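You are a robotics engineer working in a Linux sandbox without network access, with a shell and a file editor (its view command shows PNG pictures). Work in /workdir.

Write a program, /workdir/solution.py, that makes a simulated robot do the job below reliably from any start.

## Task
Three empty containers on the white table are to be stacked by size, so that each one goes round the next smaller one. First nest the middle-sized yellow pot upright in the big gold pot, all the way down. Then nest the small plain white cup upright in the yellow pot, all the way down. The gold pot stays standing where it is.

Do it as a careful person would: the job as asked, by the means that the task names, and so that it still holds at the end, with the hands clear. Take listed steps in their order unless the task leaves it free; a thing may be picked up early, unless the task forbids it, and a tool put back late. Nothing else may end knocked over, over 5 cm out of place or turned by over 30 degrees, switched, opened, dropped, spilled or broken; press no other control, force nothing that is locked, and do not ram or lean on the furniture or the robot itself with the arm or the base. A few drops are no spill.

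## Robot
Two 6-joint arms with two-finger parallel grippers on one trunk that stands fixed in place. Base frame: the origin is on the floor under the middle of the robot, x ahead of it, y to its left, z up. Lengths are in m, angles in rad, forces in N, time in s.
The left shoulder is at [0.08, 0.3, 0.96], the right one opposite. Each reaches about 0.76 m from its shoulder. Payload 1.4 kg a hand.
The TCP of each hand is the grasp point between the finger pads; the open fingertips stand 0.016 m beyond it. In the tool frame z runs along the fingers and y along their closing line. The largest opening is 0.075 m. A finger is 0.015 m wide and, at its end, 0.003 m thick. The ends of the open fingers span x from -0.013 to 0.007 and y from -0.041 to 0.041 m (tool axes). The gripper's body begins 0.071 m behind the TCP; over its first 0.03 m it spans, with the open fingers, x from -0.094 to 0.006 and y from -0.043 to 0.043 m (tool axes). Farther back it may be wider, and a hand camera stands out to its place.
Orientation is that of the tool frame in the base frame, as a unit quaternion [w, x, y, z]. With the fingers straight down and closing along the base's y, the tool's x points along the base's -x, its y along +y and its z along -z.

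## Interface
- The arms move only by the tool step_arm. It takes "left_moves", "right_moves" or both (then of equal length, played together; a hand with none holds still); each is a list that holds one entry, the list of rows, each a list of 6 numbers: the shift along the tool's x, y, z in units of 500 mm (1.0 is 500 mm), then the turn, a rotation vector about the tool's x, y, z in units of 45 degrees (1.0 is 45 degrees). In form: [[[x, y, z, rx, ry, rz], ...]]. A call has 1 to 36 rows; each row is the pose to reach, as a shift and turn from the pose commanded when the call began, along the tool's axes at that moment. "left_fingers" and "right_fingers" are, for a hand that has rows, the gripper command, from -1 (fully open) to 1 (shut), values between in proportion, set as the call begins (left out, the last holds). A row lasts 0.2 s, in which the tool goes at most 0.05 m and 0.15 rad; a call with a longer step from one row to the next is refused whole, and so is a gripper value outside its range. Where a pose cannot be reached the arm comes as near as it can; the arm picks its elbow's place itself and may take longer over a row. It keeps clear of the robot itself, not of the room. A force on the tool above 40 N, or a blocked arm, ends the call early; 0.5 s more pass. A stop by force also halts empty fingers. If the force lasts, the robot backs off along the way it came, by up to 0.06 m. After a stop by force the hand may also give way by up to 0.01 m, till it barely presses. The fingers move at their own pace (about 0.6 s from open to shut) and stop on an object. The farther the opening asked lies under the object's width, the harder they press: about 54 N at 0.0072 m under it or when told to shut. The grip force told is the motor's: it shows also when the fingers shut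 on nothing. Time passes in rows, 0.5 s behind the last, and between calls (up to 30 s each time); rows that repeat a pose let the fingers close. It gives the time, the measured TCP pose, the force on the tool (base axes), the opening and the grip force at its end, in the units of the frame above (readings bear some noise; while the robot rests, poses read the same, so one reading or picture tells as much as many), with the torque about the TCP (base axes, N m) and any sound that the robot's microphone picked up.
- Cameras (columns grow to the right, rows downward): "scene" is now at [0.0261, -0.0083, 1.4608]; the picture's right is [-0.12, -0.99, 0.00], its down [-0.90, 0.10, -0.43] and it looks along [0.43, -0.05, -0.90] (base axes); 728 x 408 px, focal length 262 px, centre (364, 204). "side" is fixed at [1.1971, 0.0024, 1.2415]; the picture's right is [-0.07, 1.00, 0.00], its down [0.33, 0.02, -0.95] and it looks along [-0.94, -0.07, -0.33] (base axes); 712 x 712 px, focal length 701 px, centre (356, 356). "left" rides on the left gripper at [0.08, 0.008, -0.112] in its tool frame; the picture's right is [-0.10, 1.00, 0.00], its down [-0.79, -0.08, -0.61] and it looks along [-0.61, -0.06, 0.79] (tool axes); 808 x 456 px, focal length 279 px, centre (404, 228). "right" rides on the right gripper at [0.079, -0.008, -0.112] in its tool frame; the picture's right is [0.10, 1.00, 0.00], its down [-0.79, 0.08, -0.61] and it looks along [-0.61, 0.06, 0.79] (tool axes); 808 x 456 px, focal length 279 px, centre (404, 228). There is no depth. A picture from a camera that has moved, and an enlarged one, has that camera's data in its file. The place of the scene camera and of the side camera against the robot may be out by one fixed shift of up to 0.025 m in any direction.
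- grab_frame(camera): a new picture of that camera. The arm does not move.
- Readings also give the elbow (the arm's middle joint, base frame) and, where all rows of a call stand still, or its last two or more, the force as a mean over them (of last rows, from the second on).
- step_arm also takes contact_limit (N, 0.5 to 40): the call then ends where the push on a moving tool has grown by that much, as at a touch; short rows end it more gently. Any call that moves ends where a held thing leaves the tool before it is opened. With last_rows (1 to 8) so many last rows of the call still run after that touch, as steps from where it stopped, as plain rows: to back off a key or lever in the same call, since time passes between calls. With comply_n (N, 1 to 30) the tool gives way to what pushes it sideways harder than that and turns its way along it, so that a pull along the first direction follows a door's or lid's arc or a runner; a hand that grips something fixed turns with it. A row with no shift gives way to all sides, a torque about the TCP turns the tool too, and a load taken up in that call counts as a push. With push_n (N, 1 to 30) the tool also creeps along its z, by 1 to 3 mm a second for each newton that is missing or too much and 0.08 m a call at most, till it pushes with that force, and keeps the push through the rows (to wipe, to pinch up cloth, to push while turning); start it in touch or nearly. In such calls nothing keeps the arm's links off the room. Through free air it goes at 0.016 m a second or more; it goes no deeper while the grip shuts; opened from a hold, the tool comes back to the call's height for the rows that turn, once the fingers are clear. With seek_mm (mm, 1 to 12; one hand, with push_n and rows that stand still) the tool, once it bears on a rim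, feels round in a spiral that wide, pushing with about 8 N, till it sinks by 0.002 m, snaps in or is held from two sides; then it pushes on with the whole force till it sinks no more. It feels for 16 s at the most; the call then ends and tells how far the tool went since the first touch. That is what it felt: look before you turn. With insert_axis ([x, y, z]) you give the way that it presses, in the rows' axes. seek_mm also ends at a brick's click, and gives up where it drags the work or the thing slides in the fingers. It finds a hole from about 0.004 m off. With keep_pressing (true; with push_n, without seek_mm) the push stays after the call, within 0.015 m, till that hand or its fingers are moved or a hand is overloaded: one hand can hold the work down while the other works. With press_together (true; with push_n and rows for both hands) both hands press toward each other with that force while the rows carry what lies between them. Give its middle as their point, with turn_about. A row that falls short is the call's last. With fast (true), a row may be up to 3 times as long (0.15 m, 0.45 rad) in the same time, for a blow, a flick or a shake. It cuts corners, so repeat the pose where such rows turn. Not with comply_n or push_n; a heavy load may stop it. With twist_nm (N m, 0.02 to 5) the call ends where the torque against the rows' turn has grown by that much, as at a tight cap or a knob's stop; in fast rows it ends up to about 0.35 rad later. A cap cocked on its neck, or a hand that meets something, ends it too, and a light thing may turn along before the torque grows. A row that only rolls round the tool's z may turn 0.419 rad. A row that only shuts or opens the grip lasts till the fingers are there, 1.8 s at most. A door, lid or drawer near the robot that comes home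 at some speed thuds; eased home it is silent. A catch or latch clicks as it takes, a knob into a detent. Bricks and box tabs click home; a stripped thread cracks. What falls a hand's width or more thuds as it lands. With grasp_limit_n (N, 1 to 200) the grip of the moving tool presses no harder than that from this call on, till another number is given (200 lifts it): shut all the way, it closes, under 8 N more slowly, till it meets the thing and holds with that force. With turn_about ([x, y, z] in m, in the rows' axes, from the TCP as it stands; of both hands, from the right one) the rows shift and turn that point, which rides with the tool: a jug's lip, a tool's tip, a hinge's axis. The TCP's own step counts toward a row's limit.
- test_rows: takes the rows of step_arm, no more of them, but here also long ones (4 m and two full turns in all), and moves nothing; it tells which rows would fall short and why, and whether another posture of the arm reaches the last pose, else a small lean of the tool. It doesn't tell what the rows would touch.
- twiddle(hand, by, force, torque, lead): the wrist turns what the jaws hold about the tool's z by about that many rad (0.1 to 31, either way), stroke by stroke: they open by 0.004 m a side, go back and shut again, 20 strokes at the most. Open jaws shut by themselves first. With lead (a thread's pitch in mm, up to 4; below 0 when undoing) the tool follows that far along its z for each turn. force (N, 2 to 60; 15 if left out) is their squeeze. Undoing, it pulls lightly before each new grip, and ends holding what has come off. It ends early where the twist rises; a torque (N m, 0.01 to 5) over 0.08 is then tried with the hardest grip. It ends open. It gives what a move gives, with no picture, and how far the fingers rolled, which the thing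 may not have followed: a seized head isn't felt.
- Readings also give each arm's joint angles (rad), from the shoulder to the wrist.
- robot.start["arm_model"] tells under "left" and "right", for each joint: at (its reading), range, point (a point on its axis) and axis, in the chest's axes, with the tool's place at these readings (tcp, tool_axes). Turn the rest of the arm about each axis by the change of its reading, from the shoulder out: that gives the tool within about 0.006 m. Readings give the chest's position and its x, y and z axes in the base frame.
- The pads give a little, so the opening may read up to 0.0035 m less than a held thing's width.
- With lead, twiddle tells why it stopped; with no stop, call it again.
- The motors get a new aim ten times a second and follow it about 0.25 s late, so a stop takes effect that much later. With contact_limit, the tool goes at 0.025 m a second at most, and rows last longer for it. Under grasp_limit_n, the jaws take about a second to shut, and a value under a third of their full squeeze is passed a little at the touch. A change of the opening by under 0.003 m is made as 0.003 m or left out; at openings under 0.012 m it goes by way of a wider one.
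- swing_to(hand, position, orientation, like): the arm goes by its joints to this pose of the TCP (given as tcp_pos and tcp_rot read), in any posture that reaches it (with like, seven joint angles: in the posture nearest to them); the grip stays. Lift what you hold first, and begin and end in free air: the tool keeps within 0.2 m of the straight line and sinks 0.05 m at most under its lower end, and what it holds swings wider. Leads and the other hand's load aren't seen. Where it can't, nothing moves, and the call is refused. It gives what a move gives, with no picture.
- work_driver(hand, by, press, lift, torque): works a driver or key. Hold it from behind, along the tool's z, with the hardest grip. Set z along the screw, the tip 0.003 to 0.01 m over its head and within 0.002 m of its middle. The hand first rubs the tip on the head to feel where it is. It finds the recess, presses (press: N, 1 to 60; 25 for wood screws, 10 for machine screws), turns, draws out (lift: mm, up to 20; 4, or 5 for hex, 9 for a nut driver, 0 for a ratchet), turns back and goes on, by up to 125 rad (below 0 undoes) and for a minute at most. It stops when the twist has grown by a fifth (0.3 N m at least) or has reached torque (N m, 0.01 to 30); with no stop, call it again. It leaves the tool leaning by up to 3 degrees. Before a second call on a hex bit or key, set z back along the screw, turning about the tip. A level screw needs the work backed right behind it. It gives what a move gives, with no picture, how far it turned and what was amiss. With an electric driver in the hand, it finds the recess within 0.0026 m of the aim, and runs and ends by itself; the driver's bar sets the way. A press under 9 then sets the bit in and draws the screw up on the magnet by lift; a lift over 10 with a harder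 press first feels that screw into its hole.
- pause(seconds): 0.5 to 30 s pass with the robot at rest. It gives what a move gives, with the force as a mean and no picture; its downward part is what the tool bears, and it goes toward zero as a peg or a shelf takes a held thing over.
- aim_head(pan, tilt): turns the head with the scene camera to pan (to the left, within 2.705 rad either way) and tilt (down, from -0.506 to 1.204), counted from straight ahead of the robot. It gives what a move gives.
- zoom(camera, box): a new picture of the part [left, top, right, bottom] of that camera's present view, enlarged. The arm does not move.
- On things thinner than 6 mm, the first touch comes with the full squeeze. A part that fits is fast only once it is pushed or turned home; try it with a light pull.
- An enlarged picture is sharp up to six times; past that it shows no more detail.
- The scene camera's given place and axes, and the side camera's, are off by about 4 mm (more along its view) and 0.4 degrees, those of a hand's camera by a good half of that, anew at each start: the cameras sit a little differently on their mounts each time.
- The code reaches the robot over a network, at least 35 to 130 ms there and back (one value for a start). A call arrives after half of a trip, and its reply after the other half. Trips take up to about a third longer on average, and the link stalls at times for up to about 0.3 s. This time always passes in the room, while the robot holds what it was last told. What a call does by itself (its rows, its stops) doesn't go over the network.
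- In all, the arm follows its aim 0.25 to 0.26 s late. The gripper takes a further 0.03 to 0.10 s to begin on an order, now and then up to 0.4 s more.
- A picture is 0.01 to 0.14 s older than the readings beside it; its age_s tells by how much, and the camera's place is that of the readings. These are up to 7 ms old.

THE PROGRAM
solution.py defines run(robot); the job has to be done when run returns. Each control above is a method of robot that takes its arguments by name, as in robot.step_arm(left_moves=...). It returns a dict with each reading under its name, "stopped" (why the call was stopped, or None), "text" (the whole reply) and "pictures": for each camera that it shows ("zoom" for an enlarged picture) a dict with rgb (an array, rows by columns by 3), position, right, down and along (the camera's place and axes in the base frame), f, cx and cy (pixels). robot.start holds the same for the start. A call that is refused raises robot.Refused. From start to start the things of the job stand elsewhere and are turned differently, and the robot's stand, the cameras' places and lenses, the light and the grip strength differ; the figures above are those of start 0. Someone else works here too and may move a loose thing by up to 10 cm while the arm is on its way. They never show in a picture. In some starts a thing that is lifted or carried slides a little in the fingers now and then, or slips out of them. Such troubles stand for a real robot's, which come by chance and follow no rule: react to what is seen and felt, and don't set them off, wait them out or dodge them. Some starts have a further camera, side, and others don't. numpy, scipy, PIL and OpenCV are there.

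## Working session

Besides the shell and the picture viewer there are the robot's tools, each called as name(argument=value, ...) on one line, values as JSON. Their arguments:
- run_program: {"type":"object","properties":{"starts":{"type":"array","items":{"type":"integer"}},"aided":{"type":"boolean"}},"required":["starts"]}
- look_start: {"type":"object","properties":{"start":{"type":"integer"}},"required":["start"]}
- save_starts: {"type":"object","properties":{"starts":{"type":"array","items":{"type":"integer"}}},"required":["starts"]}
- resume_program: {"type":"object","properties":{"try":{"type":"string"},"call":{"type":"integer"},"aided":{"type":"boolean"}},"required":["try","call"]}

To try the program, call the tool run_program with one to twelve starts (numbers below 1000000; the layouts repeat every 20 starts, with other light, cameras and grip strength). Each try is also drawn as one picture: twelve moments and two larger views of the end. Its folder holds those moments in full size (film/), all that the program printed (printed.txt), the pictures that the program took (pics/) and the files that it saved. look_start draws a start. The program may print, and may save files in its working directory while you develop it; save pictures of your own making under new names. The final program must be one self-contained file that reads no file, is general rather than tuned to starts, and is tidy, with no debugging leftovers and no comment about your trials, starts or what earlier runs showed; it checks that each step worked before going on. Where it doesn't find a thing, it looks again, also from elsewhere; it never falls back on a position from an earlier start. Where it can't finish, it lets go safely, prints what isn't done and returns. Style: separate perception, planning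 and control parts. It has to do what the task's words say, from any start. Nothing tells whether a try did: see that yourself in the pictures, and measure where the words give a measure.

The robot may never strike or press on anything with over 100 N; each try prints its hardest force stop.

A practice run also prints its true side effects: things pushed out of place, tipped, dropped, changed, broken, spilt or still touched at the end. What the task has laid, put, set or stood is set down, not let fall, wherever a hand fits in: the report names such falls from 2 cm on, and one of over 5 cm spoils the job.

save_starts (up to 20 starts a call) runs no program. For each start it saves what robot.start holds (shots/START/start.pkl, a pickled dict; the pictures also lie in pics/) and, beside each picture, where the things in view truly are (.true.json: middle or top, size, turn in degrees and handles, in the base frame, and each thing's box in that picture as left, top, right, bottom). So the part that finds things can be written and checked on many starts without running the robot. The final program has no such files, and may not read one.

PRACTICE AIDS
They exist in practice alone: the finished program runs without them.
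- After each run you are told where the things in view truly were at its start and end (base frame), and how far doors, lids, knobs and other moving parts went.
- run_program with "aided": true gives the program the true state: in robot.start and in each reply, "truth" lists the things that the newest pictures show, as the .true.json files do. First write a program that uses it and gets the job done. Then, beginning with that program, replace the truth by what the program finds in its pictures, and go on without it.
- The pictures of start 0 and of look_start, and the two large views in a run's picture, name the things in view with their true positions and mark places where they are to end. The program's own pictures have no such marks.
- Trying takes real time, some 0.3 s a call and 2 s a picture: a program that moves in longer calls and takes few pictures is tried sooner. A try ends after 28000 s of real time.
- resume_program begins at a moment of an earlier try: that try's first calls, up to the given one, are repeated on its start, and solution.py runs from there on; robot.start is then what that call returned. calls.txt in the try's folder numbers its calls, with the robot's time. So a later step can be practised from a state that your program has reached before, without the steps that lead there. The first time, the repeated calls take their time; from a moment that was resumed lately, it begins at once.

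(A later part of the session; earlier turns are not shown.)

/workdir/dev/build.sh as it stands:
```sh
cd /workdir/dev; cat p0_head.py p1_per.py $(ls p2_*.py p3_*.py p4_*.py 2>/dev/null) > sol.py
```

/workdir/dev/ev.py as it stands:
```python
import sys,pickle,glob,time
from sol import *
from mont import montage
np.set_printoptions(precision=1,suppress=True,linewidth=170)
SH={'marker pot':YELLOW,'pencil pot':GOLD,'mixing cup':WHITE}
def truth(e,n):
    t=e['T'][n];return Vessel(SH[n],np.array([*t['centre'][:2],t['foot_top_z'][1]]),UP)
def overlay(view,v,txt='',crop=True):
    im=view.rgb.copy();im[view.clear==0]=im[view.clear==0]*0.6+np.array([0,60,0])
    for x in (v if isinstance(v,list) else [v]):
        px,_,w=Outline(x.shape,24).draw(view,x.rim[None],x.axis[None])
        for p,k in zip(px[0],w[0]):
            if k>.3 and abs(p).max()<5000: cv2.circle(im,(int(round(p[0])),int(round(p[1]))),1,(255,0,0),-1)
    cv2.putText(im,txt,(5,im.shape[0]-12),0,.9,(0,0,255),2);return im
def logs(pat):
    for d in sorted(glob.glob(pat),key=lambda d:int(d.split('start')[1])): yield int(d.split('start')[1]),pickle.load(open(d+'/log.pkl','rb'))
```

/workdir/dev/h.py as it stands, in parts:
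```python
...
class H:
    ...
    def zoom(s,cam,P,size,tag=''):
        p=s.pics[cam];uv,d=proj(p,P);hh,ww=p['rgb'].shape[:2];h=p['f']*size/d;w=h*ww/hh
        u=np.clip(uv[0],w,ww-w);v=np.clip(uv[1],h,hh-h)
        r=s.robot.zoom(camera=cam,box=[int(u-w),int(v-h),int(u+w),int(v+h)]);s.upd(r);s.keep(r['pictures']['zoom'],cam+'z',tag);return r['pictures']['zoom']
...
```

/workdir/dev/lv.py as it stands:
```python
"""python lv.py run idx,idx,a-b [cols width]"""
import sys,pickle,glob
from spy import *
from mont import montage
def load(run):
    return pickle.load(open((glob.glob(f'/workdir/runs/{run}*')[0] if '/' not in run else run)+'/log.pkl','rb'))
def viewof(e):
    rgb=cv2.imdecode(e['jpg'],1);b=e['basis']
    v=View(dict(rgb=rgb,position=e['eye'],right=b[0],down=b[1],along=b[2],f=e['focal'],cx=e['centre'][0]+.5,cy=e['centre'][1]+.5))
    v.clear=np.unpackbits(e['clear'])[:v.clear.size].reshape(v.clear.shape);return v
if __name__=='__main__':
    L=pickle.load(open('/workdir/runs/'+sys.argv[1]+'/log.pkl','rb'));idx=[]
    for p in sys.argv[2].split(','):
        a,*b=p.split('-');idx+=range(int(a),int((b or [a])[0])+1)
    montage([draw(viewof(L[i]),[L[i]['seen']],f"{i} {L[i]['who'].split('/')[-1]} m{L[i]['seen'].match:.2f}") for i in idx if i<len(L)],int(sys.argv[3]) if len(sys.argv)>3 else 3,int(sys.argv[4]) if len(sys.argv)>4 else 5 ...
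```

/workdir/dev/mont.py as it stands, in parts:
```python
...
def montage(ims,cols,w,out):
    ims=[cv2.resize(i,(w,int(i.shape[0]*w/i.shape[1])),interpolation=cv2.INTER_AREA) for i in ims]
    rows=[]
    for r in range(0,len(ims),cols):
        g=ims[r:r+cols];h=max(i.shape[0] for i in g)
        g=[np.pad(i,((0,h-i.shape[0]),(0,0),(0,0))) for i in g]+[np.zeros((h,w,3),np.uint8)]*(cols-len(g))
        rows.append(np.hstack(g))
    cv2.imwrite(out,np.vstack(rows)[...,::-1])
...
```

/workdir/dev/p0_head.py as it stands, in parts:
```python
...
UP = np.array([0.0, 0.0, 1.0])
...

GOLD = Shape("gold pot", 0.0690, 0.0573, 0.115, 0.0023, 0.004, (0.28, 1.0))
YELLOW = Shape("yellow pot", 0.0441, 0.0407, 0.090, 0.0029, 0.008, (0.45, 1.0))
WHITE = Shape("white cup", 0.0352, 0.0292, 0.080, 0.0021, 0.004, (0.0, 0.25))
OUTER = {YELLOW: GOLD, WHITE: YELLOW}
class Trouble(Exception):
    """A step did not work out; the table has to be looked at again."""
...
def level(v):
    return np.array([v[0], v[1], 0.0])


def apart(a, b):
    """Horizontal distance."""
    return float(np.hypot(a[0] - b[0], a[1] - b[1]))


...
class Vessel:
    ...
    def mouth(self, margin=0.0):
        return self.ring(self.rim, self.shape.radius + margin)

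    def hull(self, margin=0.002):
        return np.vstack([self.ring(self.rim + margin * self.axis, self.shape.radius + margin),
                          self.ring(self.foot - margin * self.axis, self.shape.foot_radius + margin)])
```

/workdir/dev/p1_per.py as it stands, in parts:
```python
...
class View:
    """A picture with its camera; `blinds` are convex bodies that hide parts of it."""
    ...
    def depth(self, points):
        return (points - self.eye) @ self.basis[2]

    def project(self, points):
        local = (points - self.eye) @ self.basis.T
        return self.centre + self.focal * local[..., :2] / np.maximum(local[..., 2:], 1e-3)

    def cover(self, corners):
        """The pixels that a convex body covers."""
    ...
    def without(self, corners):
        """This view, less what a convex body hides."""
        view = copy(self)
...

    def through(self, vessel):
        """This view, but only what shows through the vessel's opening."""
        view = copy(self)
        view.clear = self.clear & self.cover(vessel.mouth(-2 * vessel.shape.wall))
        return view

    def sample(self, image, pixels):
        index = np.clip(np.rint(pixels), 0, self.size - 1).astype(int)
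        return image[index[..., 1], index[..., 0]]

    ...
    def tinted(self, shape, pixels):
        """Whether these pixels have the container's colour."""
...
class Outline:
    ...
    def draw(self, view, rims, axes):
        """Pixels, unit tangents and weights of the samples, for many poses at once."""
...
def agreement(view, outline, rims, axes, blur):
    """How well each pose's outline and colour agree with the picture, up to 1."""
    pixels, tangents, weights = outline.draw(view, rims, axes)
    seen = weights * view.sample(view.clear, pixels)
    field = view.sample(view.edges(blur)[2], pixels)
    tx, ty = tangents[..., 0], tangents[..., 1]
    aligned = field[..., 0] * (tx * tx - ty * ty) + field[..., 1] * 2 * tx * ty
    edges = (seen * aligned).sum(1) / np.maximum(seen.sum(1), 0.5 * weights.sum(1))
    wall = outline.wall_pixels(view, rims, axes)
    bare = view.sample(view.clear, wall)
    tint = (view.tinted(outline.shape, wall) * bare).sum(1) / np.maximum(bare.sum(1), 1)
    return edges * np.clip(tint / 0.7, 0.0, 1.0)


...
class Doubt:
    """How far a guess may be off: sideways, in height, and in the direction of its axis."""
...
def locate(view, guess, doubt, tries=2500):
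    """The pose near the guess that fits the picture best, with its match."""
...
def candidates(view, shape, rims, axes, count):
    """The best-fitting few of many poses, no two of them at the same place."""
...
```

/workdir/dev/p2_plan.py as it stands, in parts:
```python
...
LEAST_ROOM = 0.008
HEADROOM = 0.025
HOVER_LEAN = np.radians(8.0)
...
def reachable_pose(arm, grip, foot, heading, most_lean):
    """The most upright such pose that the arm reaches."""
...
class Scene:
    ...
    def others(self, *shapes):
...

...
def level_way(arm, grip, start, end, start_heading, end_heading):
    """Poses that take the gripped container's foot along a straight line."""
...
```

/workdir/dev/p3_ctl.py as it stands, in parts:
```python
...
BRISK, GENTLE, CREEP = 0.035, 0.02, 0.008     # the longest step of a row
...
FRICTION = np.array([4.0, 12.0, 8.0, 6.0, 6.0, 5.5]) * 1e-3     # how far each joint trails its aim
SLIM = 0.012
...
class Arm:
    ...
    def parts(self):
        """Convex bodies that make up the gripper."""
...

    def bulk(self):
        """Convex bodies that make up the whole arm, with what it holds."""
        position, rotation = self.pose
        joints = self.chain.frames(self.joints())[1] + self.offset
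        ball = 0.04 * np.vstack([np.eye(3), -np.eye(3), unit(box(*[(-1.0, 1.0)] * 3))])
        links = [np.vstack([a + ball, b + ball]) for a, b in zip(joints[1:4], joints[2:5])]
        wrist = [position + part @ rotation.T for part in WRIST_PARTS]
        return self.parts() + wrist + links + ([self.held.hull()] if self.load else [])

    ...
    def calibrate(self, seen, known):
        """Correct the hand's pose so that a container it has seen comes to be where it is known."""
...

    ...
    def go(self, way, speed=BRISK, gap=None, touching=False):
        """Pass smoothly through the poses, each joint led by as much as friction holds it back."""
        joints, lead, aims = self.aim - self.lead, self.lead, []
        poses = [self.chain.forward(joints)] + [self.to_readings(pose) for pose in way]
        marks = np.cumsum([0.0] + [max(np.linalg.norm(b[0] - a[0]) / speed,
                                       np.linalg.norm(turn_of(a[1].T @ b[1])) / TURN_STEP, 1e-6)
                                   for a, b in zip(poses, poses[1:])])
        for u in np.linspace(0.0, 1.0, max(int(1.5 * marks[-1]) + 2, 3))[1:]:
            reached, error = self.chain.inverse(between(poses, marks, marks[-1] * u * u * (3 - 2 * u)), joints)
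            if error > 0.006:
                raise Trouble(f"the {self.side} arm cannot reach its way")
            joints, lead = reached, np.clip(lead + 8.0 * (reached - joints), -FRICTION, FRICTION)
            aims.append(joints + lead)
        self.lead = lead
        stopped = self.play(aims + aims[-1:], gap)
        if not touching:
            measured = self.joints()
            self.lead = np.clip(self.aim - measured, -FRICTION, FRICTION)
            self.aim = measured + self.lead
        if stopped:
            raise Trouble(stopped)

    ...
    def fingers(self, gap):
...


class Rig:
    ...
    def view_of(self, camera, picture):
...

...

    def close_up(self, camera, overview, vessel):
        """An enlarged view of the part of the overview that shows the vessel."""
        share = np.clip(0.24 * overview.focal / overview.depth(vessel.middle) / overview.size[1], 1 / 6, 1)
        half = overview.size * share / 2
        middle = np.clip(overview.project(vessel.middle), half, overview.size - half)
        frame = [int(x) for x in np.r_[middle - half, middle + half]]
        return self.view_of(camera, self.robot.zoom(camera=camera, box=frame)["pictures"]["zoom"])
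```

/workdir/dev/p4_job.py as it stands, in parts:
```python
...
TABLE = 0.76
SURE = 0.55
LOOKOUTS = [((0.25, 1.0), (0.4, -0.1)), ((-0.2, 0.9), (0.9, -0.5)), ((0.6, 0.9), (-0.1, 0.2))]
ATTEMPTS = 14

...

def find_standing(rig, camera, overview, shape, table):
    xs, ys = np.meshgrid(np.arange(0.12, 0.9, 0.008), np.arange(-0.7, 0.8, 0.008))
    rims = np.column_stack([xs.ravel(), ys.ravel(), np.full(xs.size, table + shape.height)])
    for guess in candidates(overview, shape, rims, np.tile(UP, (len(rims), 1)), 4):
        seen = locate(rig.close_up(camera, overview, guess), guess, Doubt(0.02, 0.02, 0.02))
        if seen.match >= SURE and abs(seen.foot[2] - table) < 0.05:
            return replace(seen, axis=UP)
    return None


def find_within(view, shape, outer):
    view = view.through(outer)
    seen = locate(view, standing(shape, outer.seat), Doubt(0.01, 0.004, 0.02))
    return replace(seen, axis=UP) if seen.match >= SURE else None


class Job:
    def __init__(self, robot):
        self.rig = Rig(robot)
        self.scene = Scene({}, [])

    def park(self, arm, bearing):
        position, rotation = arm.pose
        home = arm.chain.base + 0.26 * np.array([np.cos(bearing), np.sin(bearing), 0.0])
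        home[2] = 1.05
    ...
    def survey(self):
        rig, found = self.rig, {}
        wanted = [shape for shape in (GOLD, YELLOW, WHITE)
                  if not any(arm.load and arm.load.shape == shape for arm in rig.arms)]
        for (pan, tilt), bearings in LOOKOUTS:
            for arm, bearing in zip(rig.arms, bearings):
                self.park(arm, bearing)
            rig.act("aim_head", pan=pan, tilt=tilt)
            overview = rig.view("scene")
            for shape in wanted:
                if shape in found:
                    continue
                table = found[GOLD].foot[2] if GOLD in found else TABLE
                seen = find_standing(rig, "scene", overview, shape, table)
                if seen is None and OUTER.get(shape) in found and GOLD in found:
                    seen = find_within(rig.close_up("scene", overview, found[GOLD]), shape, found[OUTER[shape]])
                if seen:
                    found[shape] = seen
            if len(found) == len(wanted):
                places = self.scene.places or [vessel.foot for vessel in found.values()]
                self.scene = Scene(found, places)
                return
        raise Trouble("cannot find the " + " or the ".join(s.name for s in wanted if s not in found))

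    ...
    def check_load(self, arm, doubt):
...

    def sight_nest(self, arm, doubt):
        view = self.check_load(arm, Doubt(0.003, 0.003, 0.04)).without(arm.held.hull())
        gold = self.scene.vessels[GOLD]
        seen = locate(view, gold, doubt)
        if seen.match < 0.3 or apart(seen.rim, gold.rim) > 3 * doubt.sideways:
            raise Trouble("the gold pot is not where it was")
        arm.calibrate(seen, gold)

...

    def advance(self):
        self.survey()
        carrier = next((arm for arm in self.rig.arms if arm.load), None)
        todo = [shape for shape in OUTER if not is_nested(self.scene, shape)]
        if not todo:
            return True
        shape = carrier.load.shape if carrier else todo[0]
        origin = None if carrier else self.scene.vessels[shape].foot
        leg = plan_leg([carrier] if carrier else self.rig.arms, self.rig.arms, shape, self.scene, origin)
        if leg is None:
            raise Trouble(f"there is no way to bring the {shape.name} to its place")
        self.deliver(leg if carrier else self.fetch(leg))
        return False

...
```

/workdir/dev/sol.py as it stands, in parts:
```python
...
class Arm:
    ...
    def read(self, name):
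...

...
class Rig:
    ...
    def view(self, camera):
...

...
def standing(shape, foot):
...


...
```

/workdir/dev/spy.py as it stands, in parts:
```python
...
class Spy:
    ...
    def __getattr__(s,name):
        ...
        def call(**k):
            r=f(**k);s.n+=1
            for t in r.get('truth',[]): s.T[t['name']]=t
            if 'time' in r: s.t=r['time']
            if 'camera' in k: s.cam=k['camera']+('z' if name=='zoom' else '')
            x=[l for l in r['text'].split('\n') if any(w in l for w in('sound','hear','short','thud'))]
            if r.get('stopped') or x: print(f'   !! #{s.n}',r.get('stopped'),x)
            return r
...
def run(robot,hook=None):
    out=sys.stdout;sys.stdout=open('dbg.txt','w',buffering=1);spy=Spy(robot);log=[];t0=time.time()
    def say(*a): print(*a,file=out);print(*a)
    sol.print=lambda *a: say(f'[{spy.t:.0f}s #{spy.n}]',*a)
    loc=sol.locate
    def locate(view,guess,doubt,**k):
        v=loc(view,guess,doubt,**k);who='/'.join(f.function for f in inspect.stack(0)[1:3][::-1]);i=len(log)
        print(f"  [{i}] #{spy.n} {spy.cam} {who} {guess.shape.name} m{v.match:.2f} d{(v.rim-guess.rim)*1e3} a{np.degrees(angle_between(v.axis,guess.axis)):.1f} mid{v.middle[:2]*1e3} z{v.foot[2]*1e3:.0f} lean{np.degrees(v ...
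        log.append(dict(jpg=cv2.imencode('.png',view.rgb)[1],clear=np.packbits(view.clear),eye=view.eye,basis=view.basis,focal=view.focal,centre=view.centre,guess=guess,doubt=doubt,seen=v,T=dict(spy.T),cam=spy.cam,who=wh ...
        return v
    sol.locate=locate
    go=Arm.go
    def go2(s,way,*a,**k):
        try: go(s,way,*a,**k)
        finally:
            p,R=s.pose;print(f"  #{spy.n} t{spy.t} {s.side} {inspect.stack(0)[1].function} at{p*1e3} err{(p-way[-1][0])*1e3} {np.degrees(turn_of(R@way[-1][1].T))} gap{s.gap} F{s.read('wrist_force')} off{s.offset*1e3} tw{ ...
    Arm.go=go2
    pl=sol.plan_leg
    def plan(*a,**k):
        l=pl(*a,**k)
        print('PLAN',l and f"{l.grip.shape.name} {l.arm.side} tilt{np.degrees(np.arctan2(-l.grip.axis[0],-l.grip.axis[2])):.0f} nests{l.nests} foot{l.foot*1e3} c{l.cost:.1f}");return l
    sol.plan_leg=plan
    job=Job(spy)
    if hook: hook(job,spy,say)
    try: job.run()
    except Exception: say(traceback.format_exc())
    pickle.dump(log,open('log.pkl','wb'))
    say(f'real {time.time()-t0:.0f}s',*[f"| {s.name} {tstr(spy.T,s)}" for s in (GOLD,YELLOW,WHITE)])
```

View /workdir/tmp/a.png

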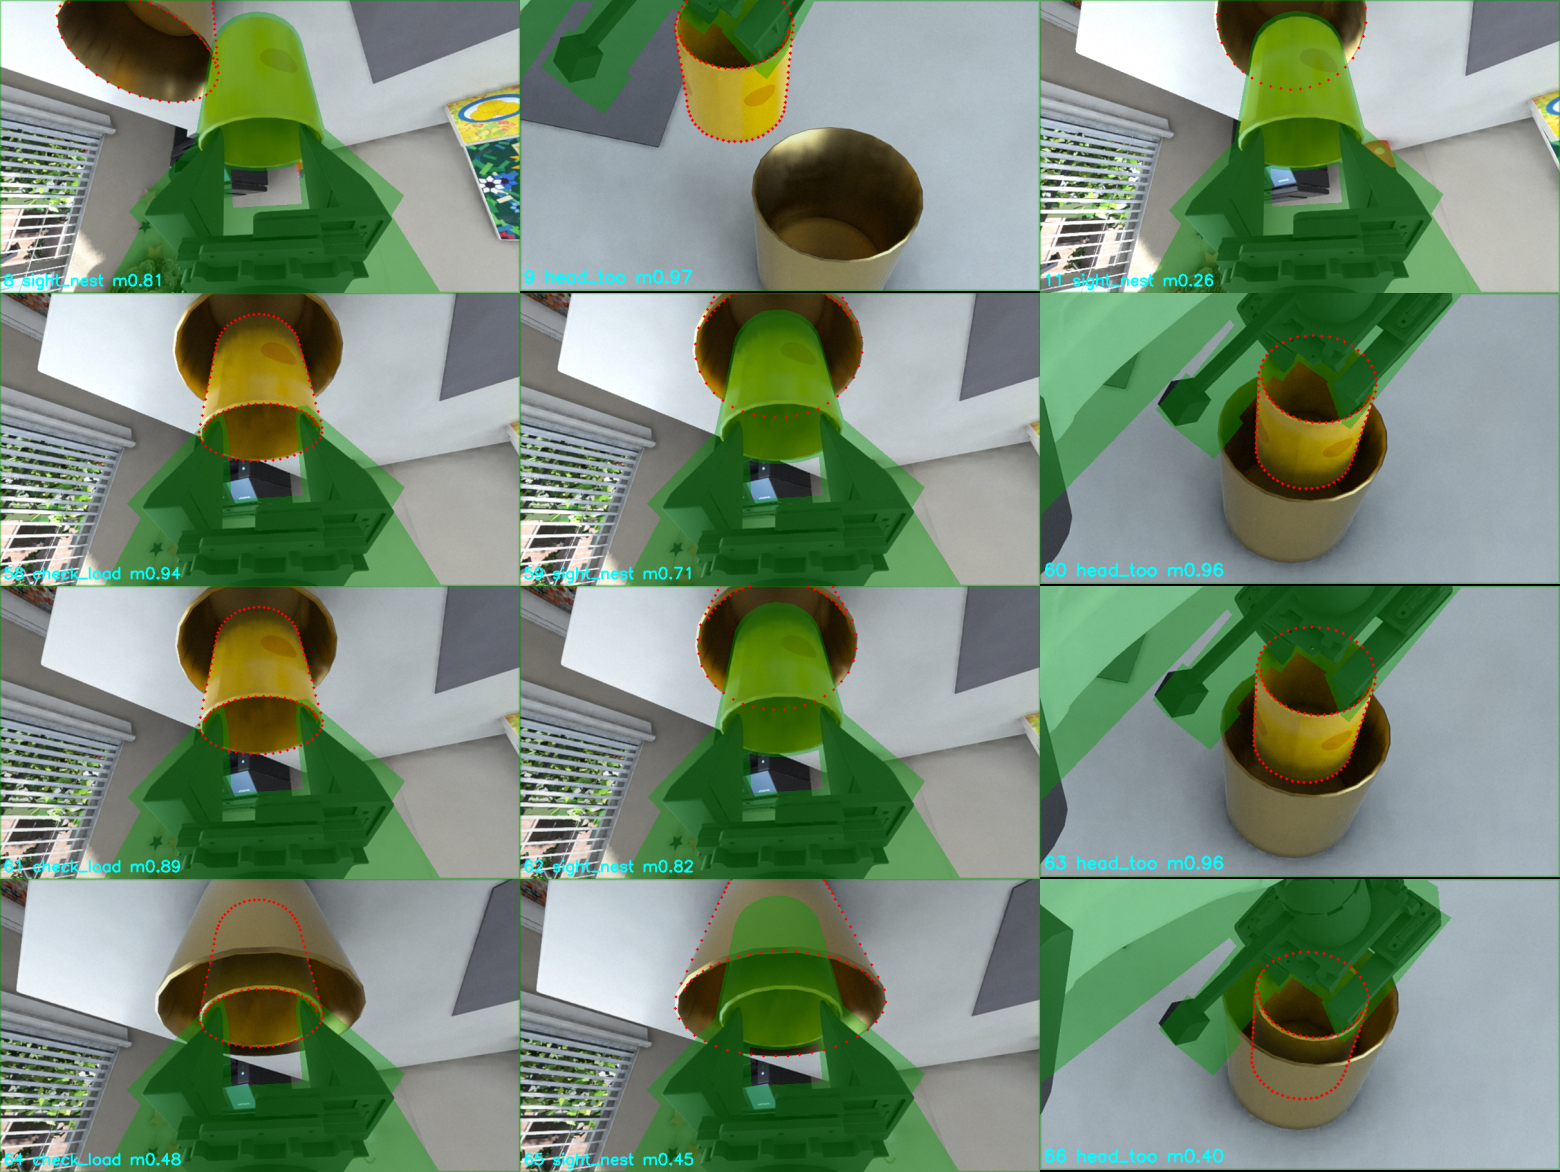

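```bash
cd /workdir/dev; python - <<'E'
s=open('p0_head.py').read()
s=s.replace('0.0023, 0.004, (0.28','0.0023, 0.005, (0.28').replace('0.0029, 0.008,','0.0029, 0.005,')
open('p0_head.py','w').write(s)
s=open('p1_per.py').read()
s=s.replace("tint = (view.tinted(outline.shape, wall) * bare).sum(1) / np.maximum(bare.sum(1), 1)","tint = ((view.tinted(outline.shape, wall) * bare).sum(1) + 0.5) / (bare.sum(1) + 0.5)")
open('p1_per.py','w').write(s)
E
bash build.sh; cat > t8.py <<'E'
from lv import *
from ev import logs,truth,SH
L=pickle.load(open('../runs/009_start15/log.pkl','rb'));ims=[]
def test(v,g,tag,keep=True):
    w=v.through(g)
    c=locate(w,standing(WHITE,g.seat+[0,0,.005]),Doubt(.012,.004,.02))
    w2=w.without(c.mouth(.001)) if c.match>.55 else w
    y=locate(w2,standing(YELLOW,g.seat),Doubt(.01,.004,.02))
    print(tag,f'cup {c.match:.2f}',(c.foot-g.foot)*1e3,f'yel {y.match:.2f}',(y.foot-g.foot)*1e3)
    if keep: ims.append(draw(w2,[c,y],tag))
for i in (0,67,89): test(viewof(L[i]),L[i]['seen'],str(i))
for i in (97,): test(viewof(L[i]),L[89]['seen'],str(i))
for s,D in list(logs('../runs/005_start*'))+list(logs('../runs/006_start*')):
    for e in D[1:4]:
        v=View(e['pic']);g=truth(e,'pencil pot');u=v.project(g.middle)
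        if abs(u-v.size/2).max()<90 and 'pen' in e['tag']: test(v,locate(v,g,Doubt(.02,.02,.02)),f's{s}',s in(0,5))
montage(ims,3,520,'../tmp/a.png')
E
python t8.py
```

```text
0 cup -0.00 [-6.2 11.4  8.5] yel 0.01 [ 10.5 -15.8   5.6]
67 cup 0.03 [-4.2 -8.2  8.8] yel 0.94 [ 1.5 -1.5  5.4]
89 cup 0.72 [-0.7 -1.9 10.2] yel 0.94 [ 1.7 -1.4  5.3]
97 cup 0.69 [ 2.7 -0.4 10.9] yel 0.88 [2.  0.8 5.1]
s0 cup 0.00 [ 3.1  4.6 10. ] yel 0.23 [  5.9 -10.    6.4]
s1 cup 0.01 [ 3.3 11.6 10.4] yel 0.21 [ 1.1 -3.1  5.2]
s2 cup 0.01 [10.2  1.2 10.8] yel 0.13 [ 4.8 -9.6  5.5]
s3 cup 0.01 [ 8.1 13.4 10.9] yel 0.11 [  2.5 -12.3   5.8]
s4 cup 0.00 [ 9.8  0.7 10.7] yel -0.01 [ 7.3 -7.9  5.4]
s5 cup -0.00 [-10.8  -9.8   9.4] yel 0.01 [ -2.5 -15.7   5.6]
s6 cup 0.00 [ 3.8 -6.3 10.6] yel 0.04 [  3.  -13.9   6.2]
s7 cup 0.01 [  3.9 -17.6  10.6] yel 0.16 [  2.5 -12.4   5.7]
s8 cup 0.01 [11.2 -8.4 11.7] yel 0.06 [-4.8 -4.6  4.6]
s9 cup 0.01 [ 6.8  9.  10.7] yel 0.14 [1.8 3.5 5.2]
s10 cup 0.00 [-11.2 -12.    9.6] yel 0.13 [ 14.2 -15.6   7.3]
s11 cup 0.00 [ 3.  -7.1 10.6] yel 0.05 [  1.5 -14.2   6.1]
s12 cup 0.00 [ 5.6 -7.3 10.8] yel 0.03 [-5.9 -8.9  5.1]
s14 cup 0.01 [ 9.   7.5 10.9] yel 0.08 [13.8 11.4  6.6]
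s15 cup -0.00 [ -5.2 -10.7   9.6] yel 0.03 [  9.9 -13.5   6.2]
s16 cup 0.01 [ 6.1 -0.5 10.7] yel 0.15 [  0.  -15.7   6.4]
s17 cup -0.00 [-6.  12.3  9.6] yel 0.06 [8.3 9.  5.2]
s19 cup 0.01 [ 5.6 -0.8 10.4] yel 0.21 [1.1 6.5 4.8]
```

View /workdir/tmp/a.png

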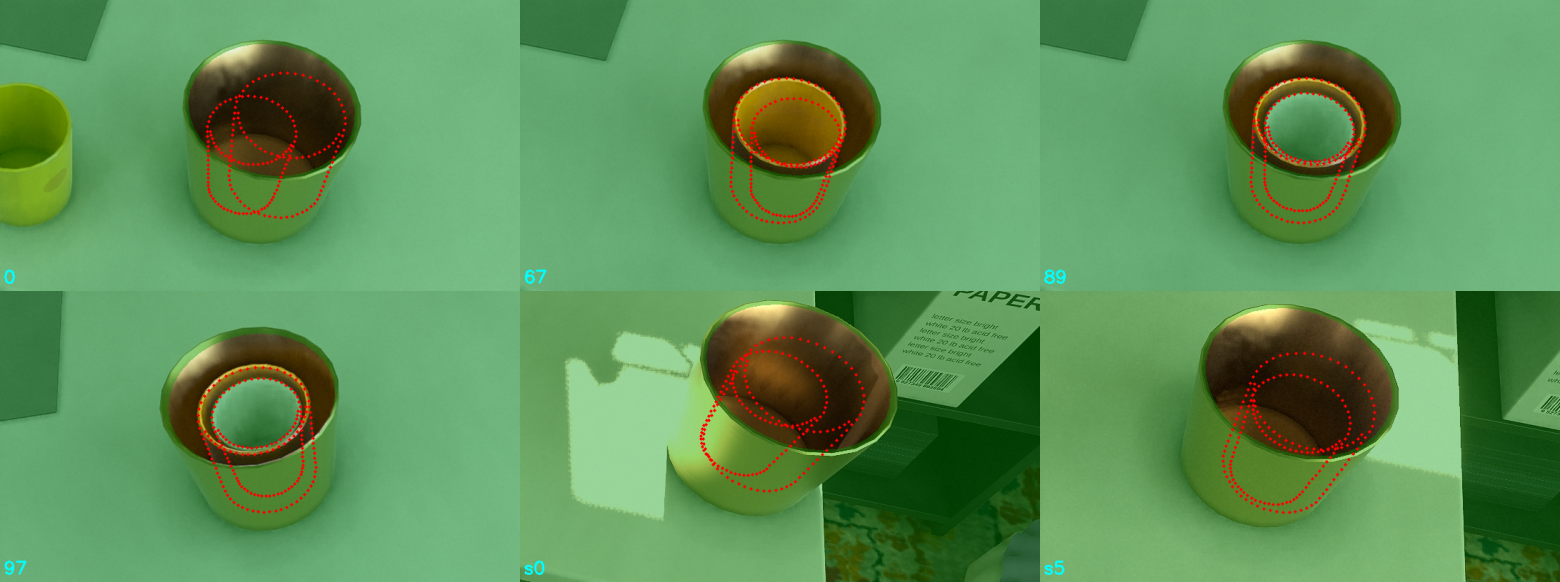

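```bash
cd /workdir/dev; python - <<'E'
s=open('p1_per.py').read()
a=s.index('    def through(self');b=s.index('    def sample(self')
s=s[:a]+'''    def past(self, vessel):
        """This view, less what the vessel's near wall hides of things within it."""
        view = copy(self)
        wall = self.cover(vessel.hull()) > self.cover(vessel.mouth(-2 * vessel.shape.wall))
        view.clear = self.clear & ~wall
        return view

'''+s[b:]
open('p1_per.py','w').write(s)

s=open('p2_plan.py').read()
s=s.replace('HEADROOM = 0.025','HEADROOM = 0.03')
open('p2_plan.py','w').write(s)

s=open('p3_ctl.py').read()
s=s.replace('''        """Convex bodies that make up the whole arm, with what it holds."""''','''        """Convex bodies that make up the whole arm."""''')
s=s.replace('''        return self.parts() + wrist + links + ([self.held.hull()] if self.load else [])''','''        return self.parts() + wrist + links''')
s=s.replace('''            self.lead = np.clip(self.aim - measured, -FRICTION, FRICTION)
            self.aim = measured + self.lead
''','''            sliding = np.abs(self.lead) >= FRICTION
            self.lead = np.where(sliding, self.lead, np.clip(self.aim - measured, -FRICTION, FRICTION))
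            self.aim = measured + self.lead
''')
a=s.index('    def close_up(self');
s=s[:a]+'''    def close_up(self, camera, overview, point, span=0.24):
        """An enlarged view of the part of the overview round a point."""
        share = span * overview.focal / max(overview.depth(point), 0.05) / overview.size[1]
        half = overview.size * np.clip(share, 1 / 6, 1.0) / 2
        middle = np.clip(overview.project(point), half, overview.size - half)
        frame = [int(x) for x in np.r_[middle - half, middle + half]]
        return self.view_of(camera, self.robot.zoom(camera=camera, box=frame)["pictures"]["zoom"])


'''
open('p3_ctl.py','w').write(s)

s=open('p4_job.py').read()
a=s.index('def find_standing');b=s.index('class Job')
s=s[:a]+'''def find_standing(rig, camera, overview, shape, table):
    """The container and the close-up that shows it, or two Nones."""
    xs, ys = np.meshgrid(np.arange(0.12, 0.9, 0.008), np.arange(-0.7, 0.8, 0.008))
    rims = np.column_stack([xs.ravel(), ys.ravel(), np.full(xs.size, table + shape.height)])
    for guess in candidates(overview, shape, rims, np.tile(UP, (len(rims), 1)), 4):
        view = rig.close_up(camera, overview, guess.middle)
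        seen = locate(view, guess, Doubt(0.02, 0.02, 0.02))
        if seen.match >= SURE and abs(seen.foot[2] - table) < 0.05:
            return replace(seen, axis=UP), view
    return None, None


def contents(view, gold):
    """The containers that stand in the gold pot."""
    view, doubt = view.past(gold), Doubt(0.012, 0.004, 0.02)
    cup = locate(view, standing(WHITE, gold.seat + YELLOW.floor * UP), doubt)
    around = view.without(cup.mouth(0.001)) if cup.match > 0.3 else view
    pot = locate(around, standing(YELLOW, gold.seat), doubt)
    if cup.match > 0.3 and pot.match >= SURE:
        cup = locate(view.past(pot), standing(WHITE, pot.seat), doubt)
    return {seen.shape: seen for seen in (pot, cup) if seen.match >= SURE}


'''+s[b:]
a=s.index('            overview = rig.view("scene")');b=s.index('            if len(found) == len(wanted)')
s=s[:a]+'''            self.overview = overview = rig.view("scene")
            for shape in wanted:
                if shape in found:
                    continue
                table = found[GOLD].foot[2] if GOLD in found else TABLE
                seen, view = find_standing(rig, "scene", overview, shape, table)
                if seen:
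                    found[shape] = seen
                if seen and shape == GOLD:
                    found.update(contents(view, seen))
'''+s[b:]
a=s.index('    def sight_nest(self');b=s.index('    def advance(self')
s=s[:a]+'''    def watch(self, arm, nests, doubt):
        """See with the head where the held container is, and that its nest is still there."""
        held, gold = arm.held, self.scene.vessels[GOLD]
        view = self.rig.close_up("scene", self.overview, (held.middle + gold.rim) / 2 if nests else held.middle, 0.27)
        if nests:
            seen = locate(view.without(held.hull(0.01)), gold, Doubt(0.003, 0.003, 0.01))
            if seen.match < 0.4 or apart(seen.rim, gold.rim) > 0.01:
                raise Trouble("the gold pot is not where it was")
            for outer in self.scene.others():
                if apart(outer.rim, gold.rim) < GOLD.radius:
                    view = view.past(outer)
        seen = locate(view, held, doubt)
        if seen.match >= SURE:
            arm.calibrate(held, seen)

    def deliver(self, leg):
        arm, scene = leg.arm, self.scene
        shape, heading = arm.load.shape, leg.to_heading

        def over(height):
            return reachable_pose(arm, arm.load, level(leg.foot) + height * UP, heading, 0.3)

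        foot = arm.held.foot
        lifted, hover = (level(p) + scene.clear_height * UP for p in (foot, leg.foot))
        way = (level_way(arm, arm.load, foot, lifted, arm.heading, arm.heading)
               + level_way(arm, arm.load, lifted, hover, arm.heading, heading))
        arm.go(way + ([] if leg.nests else [over(leg.foot[2] + 0.04)]), GENTLE)
        self.check_load(arm, Doubt(0.004, 0.004, 0.05))
        self.watch(arm, leg.nests, Doubt(0.012, 0.008, 0.04))
        if leg.nests:
            rim = scene.vessels[OUTER[shape]].rim[2]
            for height in (rim + 0.012, rim - 0.02):
                for _ in range(3):
                    arm.go([over(height)], CREEP)
                    self.watch(arm, True, Doubt(0.004, 0.004, 0.02))
                    if apart(arm.held.foot, leg.foot) < 0.005:
                        break
        arm.go([over(leg.foot[2] + 0.02), over(leg.foot[2] - 0.007)], CREEP, touching=True)
        if arm.held.foot[2] > leg.foot[2] + 0.012:
            raise Trouble(f"the {shape.name} does not go all the way down")
        grip, arm.load = arm.load, None
        arm.fingers(SLIM)
        arm.go(level_way(arm, grip, leg.foot, level(leg.foot) + (scene.clear_height + 0.05 - shape.height) * UP,
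                         heading, heading), GENTLE)

'''+s[b:]
s=s.replace('ATTEMPTS = 14','ATTEMPTS = 8')
open('p4_job.py','w').write(s)

s=open('spy.py').read()
s=s.replace("r=f(**k);s.n+=1","t=time.time();r=f(**k);s.n+=1;s.cost[name]=s.cost.get(name,0)+np.array([1,time.time()-t])\n            if name=='step_arm': s.moves.append((k,{a:b for a,b in r.items() if a not in('pictures','truth','text')}))")
s=s.replace("s.n=0;","s.n=0;s.cost={};s.moves=[];")
s=s.replace("    pickle.dump(log,open('log.pkl','wb'))","    pickle.dump(log,open('log.pkl','wb'));pickle.dump(({a:b for a,b in robot.start.items() if a!='pictures'},spy.moves),open('moves.pkl','wb'));print(spy.cost)")
open('spy.py','w').write(s)
E
bash build.sh
cat > ../solution.py <<'E'
import sys; sys.path.insert(0,'/workdir/dev')
import spy
def run(robot): spy.run(robot)
E
rm -rf ../runs/009_start15/pics; df -h /workdir | tail -1
```

```text
/dev/vda        252G  2.3G   79G   3% /
```

run_program(starts=[0,1,2,3], aided=true)

```text
start 0: the program ran to its end; ended at 152 s after 78 calls; force stops 0; side effects: none; picture: runs/010_start0/film.png
truly, at the start (base frame, m): marker pot middle [0.593, 0.047, 0.805], turned 175.0 degrees; pencil pot middle [0.527, -0.248, 0.818], turned 108.0 degrees; mixing cup middle [0.424, 0.256, 0.8], turned 57.0 degrees
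truly, at the end (base frame, m): marker pot middle [0.532, -0.247, 0.81], turned 129.0 degrees; pencil pot middle [0.527, -0.248, 0.818], turned 108.0 degrees; mixing cup middle [0.535, -0.247, 0.81], turned -5.0 degrees
[152s #78] Done: the cup stands in the yellow pot, and that in the gold pot.
real 401s | gold pot true [ 527. -248.] z760 tilt0 | yellow pot true [ 532. -247.] z765 tilt0 | white cup true [ 535. -247.] z770 tilt0

start 1: the program ran to its end; ended at 152 s after 77 calls; force stops 0; side effects: none; picture: runs/010_start1/film.png
truly, at the start (base frame, m): marker pot middle [0.577, 0.032, 0.805], turned 89.0 degrees; pencil pot middle [0.669, -0.169, 0.818], turned -37.0 degrees; mixing cup middle [0.644, 0.164, 0.8], turned 76.0 degrees
truly, at the end (base frame, m): marker pot middle [0.671, -0.17, 0.81], turned 72.0 degrees; pencil pot middle [0.669, -0.169, 0.818], turned -37.0 degrees; mixing cup middle [0.668, -0.167, 0.81], turned 62.0 degrees
[152s #77] Done: the cup stands in the yellow pot, and that in the gold pot.
real 403s | gold pot true [ 669. -169.] z760 tilt0 | yellow pot true [ 671. -170.] z765 tilt0 | white cup true [ 668. -167.] z770 tilt0

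start 2: the program ran to its end; ended at 118 s after 60 calls; force stops 0; side effects: none; picture: runs/010_start2/film.png
truly, at the start (base frame, m): marker pot middle [0.517, 0.228, 0.805], turned 168.0 degrees; pencil pot middle [0.612, 0.048, 0.818], turned 164.0 degrees; mixing cup middle [0.428, 0.464, 0.8], turned 119.0 degrees; desk mat middle [0.73, 0.54, 0.761], turned -90.0 degrees
truly, at the end (base frame, m): marker pot middle [0.623, 0.045, 0.81], turned 153.0 degrees; pencil pot middle [0.612, 0.048, 0.818], turned 164.0 degrees; mixing cup middle [0.624, 0.044, 0.81], turned 69.0 degrees
[117s #60] Done: the cup stands in the yellow pot, and that in the gold pot.
real 286s | gold pot true [612.  48.] z760 tilt0 | yellow pot true [623.  45.] z765 tilt0 | white cup true [624.  44.] z770 tilt0

start 3: the program ran to its end; ended at 182 s after 93 calls; force stops 0; side effects: none; picture: runs/010_start3/film.png
truly, at the start (base frame, m): marker pot middle [0.532, 0.122, 0.805], turned -113.0 degrees; pencil pot middle [0.596, -0.112, 0.818], turned -101.0 degrees; mixing cup middle [0.562, 0.39, 0.8], turned 36.0 degrees
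truly, at the end (base frame, m): marker pot middle [0.608, -0.111, 0.81], turned -132.0 degrees; pencil pot middle [0.596, -0.112, 0.818], turned -101.0 degrees; mixing cup middle [0.604, -0.11, 0.81], turned -17.0 degrees
[79s #43] Looking again: the white cup is not where it was.
[181s #93] Done: the cup stands in the yellow pot, and that in the gold pot.
real 488s | gold pot true [ 596. -112.] z760 tilt0 | yellow pot true [ 608. -111.] z765 tilt0 | white cup true [ 604. -110.] z770 tilt0
```

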